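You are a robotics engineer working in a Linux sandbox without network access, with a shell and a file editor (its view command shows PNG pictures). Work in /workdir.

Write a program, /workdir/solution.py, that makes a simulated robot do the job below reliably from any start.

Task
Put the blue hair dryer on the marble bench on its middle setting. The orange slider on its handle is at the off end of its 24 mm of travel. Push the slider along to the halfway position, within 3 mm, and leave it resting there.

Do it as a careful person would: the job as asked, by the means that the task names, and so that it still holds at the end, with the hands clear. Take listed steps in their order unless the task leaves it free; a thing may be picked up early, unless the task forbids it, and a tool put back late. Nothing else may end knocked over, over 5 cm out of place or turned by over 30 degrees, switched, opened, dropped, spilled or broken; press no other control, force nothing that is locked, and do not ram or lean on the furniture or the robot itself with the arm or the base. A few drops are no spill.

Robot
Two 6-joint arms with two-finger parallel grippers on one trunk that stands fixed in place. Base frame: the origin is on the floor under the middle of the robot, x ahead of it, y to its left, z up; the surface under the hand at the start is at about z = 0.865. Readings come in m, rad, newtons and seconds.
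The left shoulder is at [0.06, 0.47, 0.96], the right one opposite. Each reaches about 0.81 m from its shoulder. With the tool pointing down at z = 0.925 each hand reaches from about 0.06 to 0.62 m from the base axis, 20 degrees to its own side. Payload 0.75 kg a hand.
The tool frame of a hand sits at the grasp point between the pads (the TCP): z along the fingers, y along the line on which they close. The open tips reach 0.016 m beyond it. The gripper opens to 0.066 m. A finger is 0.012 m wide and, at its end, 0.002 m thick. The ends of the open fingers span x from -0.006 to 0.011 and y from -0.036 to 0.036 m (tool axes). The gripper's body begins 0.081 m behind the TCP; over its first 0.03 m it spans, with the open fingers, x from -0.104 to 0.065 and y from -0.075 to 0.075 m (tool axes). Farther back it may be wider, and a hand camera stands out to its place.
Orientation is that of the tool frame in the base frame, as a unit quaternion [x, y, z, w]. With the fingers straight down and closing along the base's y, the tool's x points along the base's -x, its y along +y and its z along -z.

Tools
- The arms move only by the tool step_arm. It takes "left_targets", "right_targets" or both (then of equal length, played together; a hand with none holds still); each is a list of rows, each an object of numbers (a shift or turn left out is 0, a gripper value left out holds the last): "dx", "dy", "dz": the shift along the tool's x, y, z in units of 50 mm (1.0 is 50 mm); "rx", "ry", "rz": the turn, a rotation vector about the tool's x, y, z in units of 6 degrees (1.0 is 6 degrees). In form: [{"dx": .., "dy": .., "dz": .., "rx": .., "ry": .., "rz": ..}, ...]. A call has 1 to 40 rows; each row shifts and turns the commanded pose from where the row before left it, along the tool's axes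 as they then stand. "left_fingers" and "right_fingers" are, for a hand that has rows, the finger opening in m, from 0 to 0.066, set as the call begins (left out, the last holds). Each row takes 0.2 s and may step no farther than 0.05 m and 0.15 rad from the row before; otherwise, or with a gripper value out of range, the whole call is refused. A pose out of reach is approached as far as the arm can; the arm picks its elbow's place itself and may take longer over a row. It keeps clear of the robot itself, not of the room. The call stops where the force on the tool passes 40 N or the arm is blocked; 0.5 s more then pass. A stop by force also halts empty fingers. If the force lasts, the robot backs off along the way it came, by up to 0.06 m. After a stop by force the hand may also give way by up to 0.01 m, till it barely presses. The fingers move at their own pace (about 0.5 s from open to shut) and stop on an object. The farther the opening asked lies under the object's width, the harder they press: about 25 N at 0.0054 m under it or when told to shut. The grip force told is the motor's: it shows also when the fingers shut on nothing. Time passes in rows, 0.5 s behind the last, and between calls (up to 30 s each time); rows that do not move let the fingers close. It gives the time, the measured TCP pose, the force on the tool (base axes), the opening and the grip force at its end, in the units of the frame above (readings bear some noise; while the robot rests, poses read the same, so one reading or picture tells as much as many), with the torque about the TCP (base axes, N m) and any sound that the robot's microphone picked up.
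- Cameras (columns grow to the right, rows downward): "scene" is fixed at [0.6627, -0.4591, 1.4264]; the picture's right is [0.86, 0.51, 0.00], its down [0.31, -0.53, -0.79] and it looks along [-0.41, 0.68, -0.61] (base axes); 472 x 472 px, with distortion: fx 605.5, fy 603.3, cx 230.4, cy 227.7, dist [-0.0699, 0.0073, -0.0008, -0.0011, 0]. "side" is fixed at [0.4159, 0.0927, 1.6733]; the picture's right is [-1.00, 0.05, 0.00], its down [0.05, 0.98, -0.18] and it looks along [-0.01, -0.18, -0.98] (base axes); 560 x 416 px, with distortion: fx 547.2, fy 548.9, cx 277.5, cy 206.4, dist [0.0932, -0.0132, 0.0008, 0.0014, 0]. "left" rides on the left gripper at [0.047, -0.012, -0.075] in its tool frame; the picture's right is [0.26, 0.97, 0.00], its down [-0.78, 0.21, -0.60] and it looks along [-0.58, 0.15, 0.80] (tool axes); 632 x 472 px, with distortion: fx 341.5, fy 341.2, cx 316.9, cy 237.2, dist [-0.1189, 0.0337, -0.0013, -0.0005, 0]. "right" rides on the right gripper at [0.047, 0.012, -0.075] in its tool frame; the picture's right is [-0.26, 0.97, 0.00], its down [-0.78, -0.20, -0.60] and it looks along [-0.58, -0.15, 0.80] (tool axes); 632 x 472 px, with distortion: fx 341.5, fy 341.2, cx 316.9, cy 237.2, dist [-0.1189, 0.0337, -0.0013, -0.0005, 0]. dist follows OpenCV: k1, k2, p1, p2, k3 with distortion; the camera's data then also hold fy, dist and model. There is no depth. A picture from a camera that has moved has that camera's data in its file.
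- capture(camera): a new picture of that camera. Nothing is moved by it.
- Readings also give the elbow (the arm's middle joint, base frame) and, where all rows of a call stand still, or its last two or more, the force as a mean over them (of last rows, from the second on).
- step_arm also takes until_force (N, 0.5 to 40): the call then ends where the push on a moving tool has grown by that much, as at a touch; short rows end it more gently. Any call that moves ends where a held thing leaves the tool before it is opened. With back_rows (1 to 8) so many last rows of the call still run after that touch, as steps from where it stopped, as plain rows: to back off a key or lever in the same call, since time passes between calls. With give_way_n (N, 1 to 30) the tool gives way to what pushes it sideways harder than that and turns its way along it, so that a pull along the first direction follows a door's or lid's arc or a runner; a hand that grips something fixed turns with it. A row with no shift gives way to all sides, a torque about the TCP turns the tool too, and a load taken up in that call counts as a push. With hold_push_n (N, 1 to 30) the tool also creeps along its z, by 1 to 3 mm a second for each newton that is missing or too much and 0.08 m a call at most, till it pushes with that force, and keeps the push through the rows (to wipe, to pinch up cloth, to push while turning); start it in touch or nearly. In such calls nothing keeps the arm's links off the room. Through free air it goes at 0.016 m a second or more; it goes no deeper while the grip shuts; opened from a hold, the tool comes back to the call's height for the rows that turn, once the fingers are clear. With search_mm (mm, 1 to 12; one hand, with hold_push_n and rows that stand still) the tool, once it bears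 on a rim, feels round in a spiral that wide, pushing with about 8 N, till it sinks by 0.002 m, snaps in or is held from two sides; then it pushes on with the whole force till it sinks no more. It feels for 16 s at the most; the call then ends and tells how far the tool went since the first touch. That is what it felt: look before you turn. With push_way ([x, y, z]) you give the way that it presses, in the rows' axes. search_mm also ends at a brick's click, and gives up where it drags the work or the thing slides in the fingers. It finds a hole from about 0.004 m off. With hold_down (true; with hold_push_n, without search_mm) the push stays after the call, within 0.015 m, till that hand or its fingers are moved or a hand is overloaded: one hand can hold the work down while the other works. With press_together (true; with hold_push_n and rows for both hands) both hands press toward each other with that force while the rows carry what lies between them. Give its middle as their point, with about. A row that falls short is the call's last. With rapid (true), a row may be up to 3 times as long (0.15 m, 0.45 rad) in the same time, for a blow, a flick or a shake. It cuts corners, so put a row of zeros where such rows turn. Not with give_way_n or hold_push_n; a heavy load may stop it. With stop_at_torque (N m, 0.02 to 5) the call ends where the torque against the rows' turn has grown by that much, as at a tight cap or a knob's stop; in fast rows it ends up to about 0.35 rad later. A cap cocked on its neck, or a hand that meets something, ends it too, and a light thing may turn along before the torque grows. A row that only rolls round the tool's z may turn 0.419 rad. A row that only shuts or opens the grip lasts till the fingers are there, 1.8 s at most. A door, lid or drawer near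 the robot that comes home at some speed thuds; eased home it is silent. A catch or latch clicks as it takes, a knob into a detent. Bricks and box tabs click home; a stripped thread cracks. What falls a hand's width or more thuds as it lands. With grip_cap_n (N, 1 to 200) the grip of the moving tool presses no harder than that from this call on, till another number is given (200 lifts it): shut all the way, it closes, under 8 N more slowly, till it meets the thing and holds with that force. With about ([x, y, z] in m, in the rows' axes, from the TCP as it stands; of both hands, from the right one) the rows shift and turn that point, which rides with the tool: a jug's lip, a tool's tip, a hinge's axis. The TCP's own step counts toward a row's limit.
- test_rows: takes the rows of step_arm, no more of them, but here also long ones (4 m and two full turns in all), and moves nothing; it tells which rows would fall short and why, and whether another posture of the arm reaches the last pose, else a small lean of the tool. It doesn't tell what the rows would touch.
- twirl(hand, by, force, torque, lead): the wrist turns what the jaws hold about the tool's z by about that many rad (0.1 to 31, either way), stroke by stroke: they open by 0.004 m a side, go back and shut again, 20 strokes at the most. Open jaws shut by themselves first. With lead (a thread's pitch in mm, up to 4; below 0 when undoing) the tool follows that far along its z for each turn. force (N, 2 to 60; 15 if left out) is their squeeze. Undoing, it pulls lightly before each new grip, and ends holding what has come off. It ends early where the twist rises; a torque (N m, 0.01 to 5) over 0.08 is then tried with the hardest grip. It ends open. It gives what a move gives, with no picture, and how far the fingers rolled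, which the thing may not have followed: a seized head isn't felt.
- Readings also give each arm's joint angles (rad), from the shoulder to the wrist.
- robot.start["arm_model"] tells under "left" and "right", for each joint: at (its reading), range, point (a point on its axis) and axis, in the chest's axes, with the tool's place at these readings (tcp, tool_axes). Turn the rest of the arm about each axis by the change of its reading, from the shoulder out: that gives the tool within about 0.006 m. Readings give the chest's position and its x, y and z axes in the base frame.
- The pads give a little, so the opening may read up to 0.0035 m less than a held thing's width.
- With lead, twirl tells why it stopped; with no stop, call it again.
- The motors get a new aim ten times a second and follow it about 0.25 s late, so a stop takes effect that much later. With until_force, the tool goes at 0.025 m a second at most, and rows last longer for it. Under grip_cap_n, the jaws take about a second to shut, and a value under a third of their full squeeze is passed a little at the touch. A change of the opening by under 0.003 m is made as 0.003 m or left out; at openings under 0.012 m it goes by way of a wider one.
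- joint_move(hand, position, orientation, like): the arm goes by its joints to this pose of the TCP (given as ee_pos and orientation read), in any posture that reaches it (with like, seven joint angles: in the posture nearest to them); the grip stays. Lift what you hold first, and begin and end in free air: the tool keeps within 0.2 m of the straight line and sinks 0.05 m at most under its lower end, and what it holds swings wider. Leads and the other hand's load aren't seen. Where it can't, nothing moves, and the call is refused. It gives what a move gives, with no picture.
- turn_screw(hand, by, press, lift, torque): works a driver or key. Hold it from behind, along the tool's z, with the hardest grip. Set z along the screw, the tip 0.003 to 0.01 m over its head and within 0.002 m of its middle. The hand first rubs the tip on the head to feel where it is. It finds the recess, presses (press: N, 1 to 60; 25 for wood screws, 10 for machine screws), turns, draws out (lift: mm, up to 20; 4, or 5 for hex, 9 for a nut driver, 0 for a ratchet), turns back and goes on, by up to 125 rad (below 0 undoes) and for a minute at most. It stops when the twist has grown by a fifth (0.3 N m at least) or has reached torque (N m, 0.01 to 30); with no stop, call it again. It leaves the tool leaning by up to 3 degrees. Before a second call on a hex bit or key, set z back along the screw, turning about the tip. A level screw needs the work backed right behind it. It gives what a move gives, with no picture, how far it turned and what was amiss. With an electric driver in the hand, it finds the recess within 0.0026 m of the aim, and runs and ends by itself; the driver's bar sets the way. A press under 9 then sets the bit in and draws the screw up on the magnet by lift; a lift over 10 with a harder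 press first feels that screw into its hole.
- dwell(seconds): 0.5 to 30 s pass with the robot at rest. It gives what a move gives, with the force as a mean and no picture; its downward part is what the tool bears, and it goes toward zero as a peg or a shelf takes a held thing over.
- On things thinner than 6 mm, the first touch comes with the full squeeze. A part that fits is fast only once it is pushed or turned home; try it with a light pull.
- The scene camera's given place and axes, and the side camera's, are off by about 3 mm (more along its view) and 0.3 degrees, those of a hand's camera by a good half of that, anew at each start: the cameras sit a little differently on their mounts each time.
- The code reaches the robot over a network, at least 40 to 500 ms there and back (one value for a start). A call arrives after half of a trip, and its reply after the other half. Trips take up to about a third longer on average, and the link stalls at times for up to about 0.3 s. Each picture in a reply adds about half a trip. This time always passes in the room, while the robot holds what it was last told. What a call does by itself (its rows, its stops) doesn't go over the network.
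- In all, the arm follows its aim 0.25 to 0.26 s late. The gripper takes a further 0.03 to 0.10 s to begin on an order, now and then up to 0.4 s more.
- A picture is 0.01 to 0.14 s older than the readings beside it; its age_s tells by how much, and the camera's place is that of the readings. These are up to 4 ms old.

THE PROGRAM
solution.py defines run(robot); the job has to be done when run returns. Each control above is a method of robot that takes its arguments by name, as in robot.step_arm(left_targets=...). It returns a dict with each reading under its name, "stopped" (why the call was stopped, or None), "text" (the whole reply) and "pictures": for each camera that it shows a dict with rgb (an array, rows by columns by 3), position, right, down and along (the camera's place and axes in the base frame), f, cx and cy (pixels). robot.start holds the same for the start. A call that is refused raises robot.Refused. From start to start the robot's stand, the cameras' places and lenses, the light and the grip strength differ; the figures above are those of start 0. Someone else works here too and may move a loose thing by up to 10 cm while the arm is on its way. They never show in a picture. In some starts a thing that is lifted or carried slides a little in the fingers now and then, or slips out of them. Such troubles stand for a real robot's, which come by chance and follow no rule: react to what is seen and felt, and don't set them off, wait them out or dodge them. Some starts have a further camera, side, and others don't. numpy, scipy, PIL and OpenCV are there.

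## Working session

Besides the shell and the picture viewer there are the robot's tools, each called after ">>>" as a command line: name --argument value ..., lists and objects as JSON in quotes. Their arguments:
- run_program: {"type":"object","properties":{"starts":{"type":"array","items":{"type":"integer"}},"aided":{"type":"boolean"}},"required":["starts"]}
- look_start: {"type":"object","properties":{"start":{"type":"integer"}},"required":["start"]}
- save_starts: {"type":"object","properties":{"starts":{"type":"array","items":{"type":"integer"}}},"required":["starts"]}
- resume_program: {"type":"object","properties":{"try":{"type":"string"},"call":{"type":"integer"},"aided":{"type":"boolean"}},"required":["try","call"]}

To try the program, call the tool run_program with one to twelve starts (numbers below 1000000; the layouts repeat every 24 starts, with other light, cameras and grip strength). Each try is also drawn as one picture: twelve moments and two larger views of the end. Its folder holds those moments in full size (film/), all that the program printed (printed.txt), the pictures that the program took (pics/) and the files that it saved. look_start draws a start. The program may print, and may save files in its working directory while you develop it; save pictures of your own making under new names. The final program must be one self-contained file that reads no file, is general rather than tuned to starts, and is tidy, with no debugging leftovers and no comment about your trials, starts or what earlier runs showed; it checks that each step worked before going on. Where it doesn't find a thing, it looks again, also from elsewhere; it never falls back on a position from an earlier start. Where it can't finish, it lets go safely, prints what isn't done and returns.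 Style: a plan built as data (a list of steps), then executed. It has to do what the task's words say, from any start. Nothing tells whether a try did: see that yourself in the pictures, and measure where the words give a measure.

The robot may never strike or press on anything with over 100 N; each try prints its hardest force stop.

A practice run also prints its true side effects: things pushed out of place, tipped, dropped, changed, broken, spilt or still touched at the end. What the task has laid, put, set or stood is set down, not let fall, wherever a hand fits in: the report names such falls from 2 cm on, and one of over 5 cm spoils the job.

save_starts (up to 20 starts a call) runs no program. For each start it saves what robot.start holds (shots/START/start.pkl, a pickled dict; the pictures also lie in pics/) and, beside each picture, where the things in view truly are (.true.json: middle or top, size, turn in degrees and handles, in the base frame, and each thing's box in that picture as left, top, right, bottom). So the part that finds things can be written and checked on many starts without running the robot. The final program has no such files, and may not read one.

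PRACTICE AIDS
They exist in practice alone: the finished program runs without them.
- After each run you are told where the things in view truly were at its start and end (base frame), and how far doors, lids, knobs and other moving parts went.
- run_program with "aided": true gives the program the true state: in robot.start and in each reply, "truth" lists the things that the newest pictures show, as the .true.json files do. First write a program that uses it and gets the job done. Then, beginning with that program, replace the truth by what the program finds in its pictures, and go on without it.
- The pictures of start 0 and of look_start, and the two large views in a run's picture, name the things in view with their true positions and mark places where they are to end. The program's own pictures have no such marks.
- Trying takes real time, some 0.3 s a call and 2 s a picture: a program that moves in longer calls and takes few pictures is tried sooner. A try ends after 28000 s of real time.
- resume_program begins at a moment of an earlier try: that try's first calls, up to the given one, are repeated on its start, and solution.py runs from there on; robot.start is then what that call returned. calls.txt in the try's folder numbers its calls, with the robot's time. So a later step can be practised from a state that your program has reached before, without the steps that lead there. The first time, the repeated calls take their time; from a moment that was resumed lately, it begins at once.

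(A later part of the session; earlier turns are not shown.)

```bash
cd /workdir && wc dev/main.py && cat dev/main.py
```

```text
  591  3278 26702 dev/main.py
"""Put the blue hair dryer on its middle setting.

One hand takes the orange slider by its sides, bears down so that the loose dryer stays where it lies, and
pushes the slider along in small steps. The hand's camera reads the slider against two marks that are fixed on
the handle, the lamp and the cool button, so the reading depends neither on the soft arm nor on where the dryer is.
Lengths are in metres, angles in radians.
"""
from collections import namedtuple

import cv2
import numpy as np
from scipy import ndimage
from scipy.spatial.transform import Rotation

UP = np.array([0.0, 0.0, 1.0])

# The dryer. Places along the handle count from the slider's off place toward the barrel.
HANDLE_TOP = 0.865 + 0.057
BUTTON_AT, LAMP_AT = 0.051, -0.0237
SLIDER_MID, BUTTON_MID, LAMP_MID = 0.004, 0.002, 0.0005     # heights over the handle's top
SLIDER_LENGTH, SLIDER_WIDTH = 0.016, 0.018
SLIDER_EDGE = 0.003                                         # the height of its rounded edges over its middle
BUTTON_RADIUS, LAMP_RADIUS = 0.008, 0.003
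HALFWAY = 0.012
PUSH_TOLERANCE, REST_TOLERANCE = 0.001, 0.002

# The hand. A pad's end has an upper corner, which the hand's camera sees, and a lower one, which leads.
PAD_CORNER = np.array([0.0085, 0.0, 0.016])
PAD_END = np.array([0.0097, 0.0, 0.0])
WIDE, AJAR = 0.066, 0.05
TILTS = np.radians([50, 54, 58])        # a flatter hand reaches farther but hangs nearer to the bench
STRETCH_PER_PITCH = 0.75                # how much wider the slider seems for each radian of the camera's pitch
EASY_REACH = 0.57                       # from the shoulder to the wrist

# Places of a hand in free air, with y toward its own side.
PARKED = (0.27, 0.30, 1.09)
READY = (0.38, 0.10, 1.07)
LOOKOUTS = [(0.42, 0.05, 1.10), (0.33, 0.05, 1.10), (0.40, 0.20, 1.10)]

# Places of the pads' leading corners as (ahead of, above) the slider's middle. They line up high over the handle
# and then come in on a slant, so that no joint has to turn back against its friction.
HOVERS = [(-0.038, 0.062), (-0.022, 0.066), (-0.050, 0.095)]
GLIDE = [(-0.038, 0.058), (-0.030, 0.030), (-0.016, 0.015), (-0.006, 0.005)]
GRIP = (0.002, 0.0003)

PRESSES = [0.035, 0.050, 0.065]         # how far the soft arm is told to go below the gripped slider
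CREEP = 0.2                             # the share of that by which the yielding wrist sends the fingers ahead
ATTEMPTS = 5

Guess = namedtuple('Guess', 'score slider yaw')
Sight = namedtuple('Sight', 'slider yaw setting pitch')


class Setback(Exception):
    """A step did not work out."""


# ---------------------------------------------------------------- seeing

def heading(yaw):
    return np.array([np.cos(yaw), np.sin(yaw), 0.0])


def bearing(way):
    return np.arctan2(way[1], way[0])


def lens(pic):
    matrix = np.array([[pic['f'], 0, pic['cx']], [0, pic.get('fy', pic['f']), pic['cy']], [0, 0, 1.0]])
    axes = np.array([pic['right'], pic['down'], pic['along']], float)
    return matrix, np.array(pic.get('dist', np.zeros(5)), float), axes, np.array(pic['position'], float)


def ray(pic, pixel):
    matrix, dist, axes, _ = lens(pic)
    u, v = cv2.undistortPoints(np.array([[pixel]], float), matrix, dist)[0, 0]
    return np.array([u, v, 1.0]) @ axes


def at_height(eye, way, z):
    return eye + way * (z - eye[2]) / way[2]


def sample(pic, image, points):
    """The image's values where these points of the room appear; NaN outside the picture."""
    matrix, dist, axes, eye = lens(pic)
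    cam = (points - eye) @ axes.T
    depth = np.maximum(cam[..., 2], 1e-6)
    u, v = np.clip(cam[..., 0] / depth, -3, 3), np.clip(cam[..., 1] / depth, -3, 3)
    r2 = u * u + v * v
    gain = 1 + r2 * (dist[0] + r2 * (dist[1] + r2 * dist[4]))
    col = matrix[0, 0] * (u * gain + 2 * dist[2] * u * v + dist[3] * (r2 + 2 * u * u)) + matrix[0, 2]
    row = matrix[1, 1] * (v * gain + dist[2] * (r2 + 2 * v * v) + 2 * dist[3] * u * v) + matrix[1, 2]
    col[r2 > 1.8] = -9
    return ndimage.map_coordinates(image, [row, col], order=1, cval=np.nan)


def grid(origin, yaw, along, across):
    """Level points around an origin: rows run across the given heading, columns along it."""
    x, y = np.meshgrid(along, across)
    return origin + x[..., None] * heading(yaw) + y[..., None] * heading(yaw + np.pi / 2)


def tints(pic):
    """Log colour ratios red/blue, blue/green and red/green, with the camera's colour cast taken out."""
    log = np.log(cv2.GaussianBlur(pic['rgb'].astype('float32'), (0, 0), 0.7) + 4)
    maps = [log[..., a] - log[..., b] for a, b in ((0, 2), (2, 1), (0, 1))]
    grey = (log[..., 1] > np.median(log[..., 1])) & (abs(maps[0]) < 0.35)
    return [m - np.median(m[grey]) if grey.any() else m for m in maps]


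def share(values):
    """The mean of what was in the picture; zero where too little was."""
    seen = np.isfinite(values)
    return float(values[seen].mean()) if seen.mean() > 0.25 else 0.0


def fit_handle(pic, blue, slider):
    """The heading in which a blue handle runs on from the slider to a blue barrel: (score, heading) or None."""
    origin = slider - 2 * SLIDER_MID * UP
    patches = [(np.r_[-0.044:-0.029:0.005, 0.018:0.07:0.005], np.linspace(-0.012, 0.012, 5)),     # handle
               (np.r_[0.09:0.13:0.01], np.r_[-0.08:0.05:0.02]),                                     # barrel
               (np.r_[-0.12:-0.085:0.01], np.r_[-0.02:0.021:0.01])]                                 # bare bench
    yaws = np.radians(np.arange(-180, 180, 3.0))
    shares = np.array([[share(sample(pic, blue, grid(origin, yaw, *patch))) for patch in patches] for yaw in yaws])
    scores = shares @ [1, 0.3, -0.3]
    best = np.argmax(ndimage.gaussian_filter1d(scores, 1.5, mode='wrap'))
    return (scores[best], yaws[best]) if shares[best, 0] > 0.6 else None


def orange_patches(warm, violet, red):
    """(middle pixel, area, warmth) of each orange patch, without the glow that it throws on what is next to it."""
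    labels, _ = ndimage.label(ndimage.binary_opening((warm > 0.15) & (red > 0.08), np.ones((2, 2))))
    for label, box in enumerate(ndimage.find_objects(labels), 1):
        patch = labels[box] == label
        if patch.sum() < 20:
            continue
        parts, _ = ndimage.label(patch & (warm[box] > 0.7 * np.percentile(warm[box][patch], 85)))
        core = parts == 1 + np.argmax(np.bincount(parts.ravel())[1:])
        warmth, yellowness = np.median(warm[box][core]), -np.median(violet[box][core])
        if warmth > 0.3 and 0.25 < yellowness / warmth < 0.75:
            yield (np.argwhere(core).mean(0) + [box[0].start, box[1].start])[::-1], core.sum(), warmth


def find_slider(pic, top=HANDLE_TOP):
    """The orange block of the slider's size that sits best on a blue handle, in any camera's picture, or None."""
    warm, violet, red = tints(pic)
    blue = (warm < -0.25).astype('float32')
    eye = np.array(pic['position'], float)
    guesses = []
    for pixel, area, warmth in orange_patches(warm, violet, red):
        way = ray(pic, pixel)
        if way[2] > -0.15:
            continue
        middle = at_height(eye, way, top + SLIDER_MID)
        size = area * ((middle - eye) @ np.array(pic['along']) / pic['f']) ** 2 / np.linalg.norm(way)
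        if 0.25 < size / (SLIDER_LENGTH * SLIDER_WIDTH) < 2.5 and 0.25 < middle[0] < 0.9 and abs(middle[1]) < 0.45:
            fit = fit_handle(pic, blue, middle)
            if fit is not None:
                guesses.append(Guess(fit[0] + 0.3 * min(warmth, 1.0), middle, fit[1]))
    return max(guesses, key=lambda guess: guess.score, default=None)


def find_spot(pic, image, origin, yaw, along, across, radius):
    """The middle of the round spot of this radius that stands out most on all sides in a level window, or None."""
    pitch = radius / 20
    rim = radius * 1.25 + 0.002
    points = grid(origin, yaw, np.arange(along[0] - rim, along[1] + rim, pitch),
                  np.arange(-across - rim, across + rim, pitch))
    view = sample(pic, image, points)
    seen = np.isfinite(view)
    if seen.mean() < 0.5:
        return None
    view = np.where(seen, view, np.nanmedian(view)).astype('float32')
    half = int(rim / pitch)
    y, x = np.mgrid[-half:half + 1, -half:half + 1] * pitch
    inner, outer = np.hypot(x, y) < radius, (np.hypot(x, y) > radius * 1.25) & (np.hypot(x, y) < rim)
    sides = [outer & side for side in (x > abs(y), -x > abs(y), y > abs(x), -y > abs(x))]
    response = np.min([cv2.matchTemplate(view, (inner / inner.sum() - side / side.sum()).astype('float32'),
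                                         cv2.TM_CCORR) for side in sides], axis=0)
    row, col = np.unravel_index(np.argmax(response), response.shape)
    if response[row, col] < 0.04:
        return None
    window = view[row:row + 2 * half + 1, col:col + 2 * half + 1]
    above = ndimage.binary_opening(view > (np.percentile(window[inner], 70) + np.median(window[outer])) / 2,
                                   iterations=2)
    middle = points[row + half, col + half]
    for _ in range(3):
        parts = np.argwhere(above & (np.linalg.norm(points - middle, axis=-1) < 1.45 * radius))
        if len(parts) < 0.2 * inner.sum():
            return None
        # The outline bridges lettering and glints.
        outline = cv2.convexHull(parts[:, ::-1].astype('int32'))
        spot = cv2.fillConvexPoly(np.zeros(view.shape, 'uint8'), outline, 1) > 0
        middle = points[spot].mean(0)
    whole = seen[ndimage.binary_dilation(spot, iterations=2)].all()
    return middle if whole and 0.4 < spot.sum() / inner.sum() < 1.7 else None


def centre_slider(pic, warm, slider, yaw):
    """Halfway between the slider's two ends, measured along its middle, clear of the fingers; or None."""
    along = np.arange(-0.015, 0.015, 0.0001)
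    profile = sample(pic, warm, grid(slider, yaw, along, np.linspace(-0.003, 0.003, 7))).mean(0)
    if not np.isfinite(profile).all():
        return None
    ends = along[profile > (np.median(profile[abs(along) < 0.005]) + profile.min()) / 2]
    if not len(ends) or not 0.8 < np.ptp(ends) / SLIDER_LENGTH < 1.6:
        return None
    return slider + (ends[0] + ends[-1]) / 2 * heading(yaw)


def read_marks(pic, top):
    """Where the slider, the cool button and the lamp appear on the level of the slider's middle, or None."""
    guess = find_slider(pic, top)
    if guess is None:
        return None
    warm, violet, _ = tints(pic)
    button = find_spot(pic, violet, guess.slider, guess.yaw, (0.021, 0.062), 0.018, BUTTON_RADIUS)
    if button is None:
        return None
    yaw, gap = bearing(button - guess.slider), np.linalg.norm(button - guess.slider)
    lamp = find_spot(pic, -violet, guess.slider, yaw, (gap - 0.086, min(gap - 0.062, -0.0175)), 0.006, LAMP_RADIUS)
    if lamp is None:
        return None
    yaw = bearing(button - lamp)
    on_line = lamp + (guess.slider - lamp) @ heading(yaw) * heading(yaw)
    slider = centre_slider(pic, warm, on_line, yaw)
    if slider is None or np.linalg.norm(slider - guess.slider) > 0.005:
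        return None
    return np.array([slider, button, lamp])


def place_marks(eye, ways):
    """(slider, heading, setting) of the level handle whose marks lie on these rays, the right distance apart."""
    top = HANDLE_TOP
    for _ in range(5):
        slider, button, lamp = (at_height(eye, way, top + height)
                                for way, height in zip(ways, (SLIDER_MID, BUTTON_MID, LAMP_MID)))
        top = eye[2] - (eye[2] - top) * (BUTTON_AT - LAMP_AT) / np.linalg.norm((button - lamp)[:2])
    yaw = bearing(button - lamp)
    return slider, yaw, (slider - lamp) @ heading(yaw) + LAMP_AT


def measure_width(pic, slider, yaw):
    """The slider's width between the steepest changes from orange to blue; None from so far aside that a flank shows."""
    if abs((pic['position'] - slider) @ heading(yaw + np.pi / 2)) > 0.028:
        return None
    out = np.arange(0.005, 0.013, 0.00005)
    orange = pic['rgb'][..., 0].astype(float) - pic['rgb'][..., 2]
    width = 0.0
    for side in (-1, 1):
        points = grid(slider + SLIDER_EDGE * UP, yaw, np.linspace(-0.003, 0.003, 21), side * out)
        fall = -np.gradient(ndimage.gaussian_filter1d(sample(pic, orange, points).mean(1), 4))
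        width += np.average(out, weights=np.maximum(fall - fall.max() / 2, 1e-9))
    return width if abs(width / SLIDER_WIDTH - 1) < 0.15 else None


def read_handle(pic, last, level):
    """A close look at the handle, given the last one; or None.

    The camera truly points some degrees higher or lower than it reads, which stretches the ruler from the lamp to
    the button. With level, that pitch is found anew: it is the one that gives the slider its true width.
    """
    marks = read_marks(pic, last.slider[2] - SLIDER_MID)
    if marks is None:
        return None
    eye = np.array(pic['position'], float)
    across = heading(bearing(marks[1] - marks[2]) + np.pi / 2)
    pitch = last.pitch
    for _ in range(4):
        turn = Rotation.from_rotvec(pitch * across)
        slider, yaw, setting = place_marks(eye, turn.apply(marks - eye))
        levelled = dict(pic, **{axis: turn.apply(pic[axis]) for axis in ('right', 'down', 'along')})
        width = measure_width(levelled, slider, yaw) if level else None
        if width is None:
            break
        pitch += (1 - width / SLIDER_WIDTH) / STRETCH_PER_PITCH
    if not -0.003 < setting < 2 * HALFWAY + 0.003:
        return None
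    return Sight(eye + turn.inv().apply(slider - eye), yaw, setting, pitch)


def find_pads(pic, place, axes, opening):
    """Where a hand's camera sees the middle between its open pads' upper corners, in the tool frame, or None."""
    pitch, half = 0.0001, 45
    light = np.log(pic['rgb'].mean(2) + 8)
    x, y = np.mgrid[-half:half + 1, -half:half + 1]
    finger = (y > 0) & (3 * x < -np.maximum(y - 15, 0))
    outline = cv2.GaussianBlur((~finger).astype('float32'), (0, 0), 2)
    span = np.arange(-0.012, 0.012, pitch)
    corners = []
    for side in (-1, 1):
        points = np.stack(np.broadcast_arrays(span[:, None], side * (opening / 2 + span), 0.0), -1) + PAD_CORNER
        view = np.nan_to_num(sample(pic, light, place + points @ axes.T)).astype('float32')
        _, likeness, _, (col, row) = cv2.minMaxLoc(cv2.matchTemplate(view, outline, cv2.TM_CCOEFF_NORMED))
        if likeness < 0.92:
            return None
        corners.append(points[row + half, col + half])
    eye = axes.T @ (np.array(pic['position']) - place)
    return eye + (np.mean(corners, 0) - eye) * opening / (corners[1][1] - corners[0][1])


# ---------------------------------------------------------------- moving

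def tool_axes(yaw, tilt, roll=np.pi):
    """The fingers lean from straight down toward a heading. Rolled by half a turn, the camera is on top."""
    lean = Rotation.from_euler('ZY', [yaw, -tilt]).as_matrix()
    return lean @ np.diag([-1.0, 1.0, -1.0]) @ Rotation.from_euler('z', roll).as_matrix()


def rows_between(start, goal, step):
    """Rows for step_arm that lead straight from one pose (place, axes) to another."""
    shift = goal[0] - start[0]
    turn = Rotation.from_matrix(start[1].T @ goal[1]).as_rotvec()
    count = int(max(1, np.ceil(np.linalg.norm(shift) / step), np.ceil(np.linalg.norm(turn) / 0.13)))
    rows = []
    for i in range(count):
        axes = start[1] @ Rotation.from_rotvec(turn * i / count).as_matrix()
        values = np.r_[axes.T @ shift / 0.05, np.degrees(turn) / 6] / count
        rows.append(dict(zip(('dx', 'dy', 'dz', 'rx', 'ry', 'rz'), values.tolist())))
    return rows


class Arm:
    """One arm: its last readings, and the pose that it was last told, which it trails."""

    def __init__(self, robot, name):
        self.robot, self.name = robot, name
        self.side = 1 if name == 'left' else -1
        self.readings = robot.start
        self.told = self.pose()
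        self.roll = 0.0
        self.pads = None
        if name in robot.start['pictures']:
            self.calibrate(robot.start['pictures'][name])
        model = robot.start['arm_model'][name]
        self.shoulder = np.add(robot.start['chest position'], model['point'][1])
        self.wrist = np.array(model['tool_axes']) @ np.subtract(model['point'][5], model['tcp'])

    def read(self, what):
        return self.readings[f'{self.name}_{what}']

    def pose(self):
        return np.array(self.read('ee_pos')), Rotation.from_quat(self.read('orientation')).as_matrix()

    def picture(self):
        return self.robot.capture(camera=self.name)['pictures'][self.name]

    def calibrate(self, pic):
        self.pads = find_pads(pic, *self.pose(), self.read('grip_width'))

    def tip_in_tool(self):
        return (PAD_CORNER if self.pads is None else self.pads) - PAD_END

    def tip(self):
        """The middle between the pads' leading corners, as this hand's camera would place it."""
        place, axes = self.pose()
        return place + axes @ self.tip_in_tool()

    def stretch(self, tip, axes):
        return np.linalg.norm(tip + axes @ (self.wrist - self.tip_in_tool()) - self.shoulder)

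    def move(self, place=None, axes=None, step=0.03, fingers=None, wait=0):
        goal = (self.told[0] if place is None else place, self.told[1] if axes is None else axes)
        orders = {f'{self.name}_targets': rows_between(self.told, goal, step) + [{'dx': 0.0}] * wait}
        if fingers is not None:
            orders[f'{self.name}_fingers'] = fingers
        self.readings = self.robot.step_arm(**orders)
        self.told = goal
        trouble = self.readings['stopped'] or ('out of reach' in self.readings['text'] and 'out of reach')
        if trouble:
            self.told = self.pose()
            raise Setback(f'the {self.name} arm fell short ({trouble})')

    def shift(self, by, **how):
        self.move(self.told[0] + by, **how)

    def go(self, spot, tilt, **how):
        self.move(np.multiply(spot, [1, self.side, 1]), tool_axes(0.0, tilt, self.roll), **how)

    def park(self):
        self.go(PARKED, 0.0, step=0.04, fingers=WIDE)

    def get_ready(self):
        """Go in front of the trunk and roll the camera on top, the way round that the wrist has room for."""
        for roll in ([self.roll] if self.roll else self.side * np.array([0, np.pi / 2, np.pi])):
            self.roll = roll
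            self.go(READY, np.radians(30), fingers=WIDE)


# ---------------------------------------------------------------- the job

class Job:
    """What is known so far, and the steps of the plan."""

    def __init__(self, robot):
        self.robot = robot
        self.arms = [Arm(robot, 'right'), Arm(robot, 'left')]
        self.arm = None             # the working arm
        self.sight = None           # where the slider was last seen
        self.tilt = TILTS[0]
        self.near = False           # whether the fingers are down at the handle
        self.slack = None           # while gripping: how far the unloaded hand trails what it is told
        self.press = 0              # which of PRESSES is in use
        self.trim = 0.0             # how much higher to aim, learnt from grips that missed
        self.done = False           # whether the slider was seen to rest at halfway, untouched

    def employ(self, arm):
        """Make room for this arm and get it ready."""
        other, = (a for a in self.arms if a is not arm)
        if arm is not self.arm:
            other.park()
            self.arm = arm
        arm.get_ready()
        if arm.pads is None:
            arm.calibrate(arm.picture())

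    def pictures(self):
        """Views of the bench, the cheapest first: the fixed cameras, again with the arms aside, then the hands."""
        fixed = [name for name in ('side', 'scene') if name in self.robot.start['pictures']]
        yield from (self.robot.capture(camera=name)['pictures'][name] for name in fixed)
        for arm in self.arms:
            arm.park()
        self.arm = None
        yield from (self.robot.capture(camera=name)['pictures'][name] for name in fixed)
        for arm in self.arms:
            self.employ(arm)
            for spot in LOOKOUTS:
                arm.go(spot, TILTS[0])
                yield arm.picture()

    def spot(self, ahead, above):
        return self.sight.slider + ahead * heading(self.sight.yaw) + (above + self.trim) * UP

    def glimpse(self, leeway):
        """Read the handle anew if the working hand's camera shows it clearly; it has to be about where it was."""
        sight = read_handle(self.arm.picture(), self.sight, level=self.slack is None)
        if sight is None:
            return False
        if np.linalg.norm(sight.slider - self.sight.slider) > leeway:
            raise Setback('the handle is not where it was')
        self.sight = sight
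        return True

    def look(self, leeway):
        if not self.glimpse(leeway):
            raise Setback('the handle is not in clear view')

    def steer(self, ahead, above):
        axes = tool_axes(self.sight.yaw, self.tilt)
        turning = (axes - self.arm.told[1]) @ self.arm.tip_in_tool()
        self.arm.shift(self.spot(ahead, above) - self.arm.tip() - turning, axes=axes, step=0.008, wait=1)

    def find_dryer(self):
        guess = next(filter(None, map(find_slider, self.pictures())), None)
        if guess is None:
            raise Setback('no camera shows an orange slider on a blue handle')
        self.sight = Sight(guess.slider, guess.yaw, None, 0.0)

    def hover(self):
        def stretch(arm, tilt):
            return arm.stretch(self.sight.slider, tool_axes(self.sight.yaw, tilt))

        self.employ(min(self.arms, key=lambda arm: stretch(arm, TILTS[0])))
        self.tilt = next((tilt for tilt in TILTS if stretch(self.arm, tilt) < EASY_REACH), TILTS[-1])
        axes = tool_axes(self.sight.yaw, self.tilt)
        for ahead, above in HOVERS:
            self.arm.move(self.spot(ahead, above) - axes @ self.arm.tip_in_tool(), axes, fingers=AJAR, wait=1)
            if self.glimpse(0.07):
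                self.done = abs(self.sight.setting - HALFWAY) < REST_TOLERANCE
                return
        raise Setback('the handle is not in clear view')

    def straddle(self):
        self.near = True
        seen = True
        for ahead, above in GLIDE:
            self.steer(ahead, above)
            seen, seen_before = self.glimpse(0.03), seen
            if not (seen or seen_before):
                raise Setback('the handle is out of view')
        self.steer(*GRIP)
        self.look(0.015)
        for _ in range(4):
            miss = self.arm.tip() - self.spot(*GRIP)
            if np.linalg.norm(miss[:2]) > 0.006 or miss[2] < -0.002:
                break
            if miss[2] < 0.0012:
                return
            self.arm.shift(miss[2] * (0.6 * heading(self.sight.yaw) - UP), wait=1)
            self.look(0.015)
        raise Setback('the fingers do not settle beside the slider')

    def check_grip(self):
        """Too low, the fingers catch the wider handle; too high, they shut on nothing."""
        excess = self.arm.read('grip_width') - SLIDER_WIDTH
        if abs(excess) > 0.005:
            self.trim += 0.003 * np.sign(excess)
            raise Setback('the slider is not between the fingers')

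    def grip(self):
        self.slack = self.arm.told[0] - self.arm.pose()[0]
        self.arm.move(fingers=0.0, wait=4)
        self.check_grip()

    def bear_down(self):
        deeper = self.arm.told[0][2] - (self.arm.pose()[0][2] + self.slack[2] - PRESSES[self.press])
        self.arm.shift(-deeper * (UP + CREEP * heading(self.sight.yaw)), step=0.005, wait=1)
        self.check_grip()
        self.look(0.015)

    def push(self):
        """Step toward halfway. Where the whole dryer comes along instead, bear down harder."""
        def dryer():
            return self.spot(-self.sight.setting, 0.0)

        lay = dryer()
        for _ in range(30):
            left = HALFWAY - self.sight.setting
            if abs(left) < PUSH_TOLERANCE:
                return
            if np.linalg.norm((dryer() - lay)[:2]) > 0.006:
                if self.press == len(PRESSES) - 1:
                    raise Setback('the dryer slides on the bench')
                self.press += 1
                self.bear_down()
                lay = dryer()
                continue
            self.arm.shift(np.sign(left) * np.clip(abs(left) / 2, 0.001, 0.0025) * heading(self.sight.yaw))
            self.check_grip()
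            self.look(0.012)
        raise Setback('the slider does not give')

    def let_go(self):
        """Take the load off first, so that the hand does not spring when it opens; then rise the way it came."""
        if self.slack is not None:
            slack, self.slack = self.slack, None
            self.arm.move(self.arm.pose()[0] + slack + 0.008 * UP, step=0.005, wait=1)
        if self.near:
            self.arm.move(fingers=WIDE, wait=4)
            if self.arm.read('grip_width') < AJAR:
                raise Setback('the fingers do not open')
            self.arm.shift(0.085 * UP - 0.045 * heading(self.sight.yaw), step=0.012, wait=2)
            self.near = False

    def check_setting(self):
        self.look(0.03)
        self.done = abs(self.sight.setting - HALFWAY) < REST_TOLERANCE
        if not self.done:
            raise Setback(f'the slider rests at {self.sight.setting * 1000:.1f} mm')

    def withdraw(self):
        """Get the working hand clear from wherever it is."""
        for _ in range(3):
            try:
                self.let_go()
                if self.arm is not None:
                    self.arm.get_ready()
                return
            except (Setback, self.robot.Refused) as trouble:
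                print(f'While withdrawing: {trouble}.')


PLAN = [
    ('find the dryer', Job.find_dryer),
    ('bring a hand over its handle', Job.hover),
    ('lower the fingers beside the slider', Job.straddle),
    ('grip the slider', Job.grip),
    ('hold the dryer down', Job.bear_down),
    ('push the slider to halfway', Job.push),
    ('let go', Job.let_go),
    ('see the slider rest at halfway', Job.check_setting),
]


def run(robot):
    job = Job(robot)
    for _ in range(ATTEMPTS):
        for name, step in PLAN:
            try:
                step(job)
            except (Setback, robot.Refused) as trouble:
                print(f'Could not {name}: {trouble}.')
                break
            if job.done:
                break
        job.withdraw()
        if job.done:
            print(f'The slider rests at {job.sight.setting * 1000:.1f} mm of its 24 mm: the middle setting.')
            return
    print('Not done: the slider was not seen to rest at the middle setting.')
```

```bash
cd /workdir && awk 'length>120{print FILENAME": "FNR": "length}' dev/main.py; python3 -m pyflakes dev/main.py 2>&1 | head; grep -n -i -E "start [0-9]|trial|truth|debug|open\(" dev/main.py
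```

```text
dev/main.py: 245: 121
python3.13: No module named pyflakes
```

```bash
cd /workdir && sed -i 's/    """The slider.s width between the steepest changes from orange to blue; None from so far aside that a flank shows."""/    """The slider'"'"'s width between the steepest changes from orange to blue; None where a flank would show."""/' dev/main.py && sed -n 243,247p dev/main.py && awk 'length>120' dev/main.py; cp dev/main.py solution.py && python3 -c "import solution; print('ok', len(solution.PLAN))" && cmp solution.py dev/main.py
```

```text
def measure_width(pic, slider, yaw):
    """The slider's width between the steepest changes from orange to blue; None where a flank would show."""
    if abs((pic['position'] - slider) @ heading(yaw + np.pi / 2)) > 0.028:
        return None
ok 8
```

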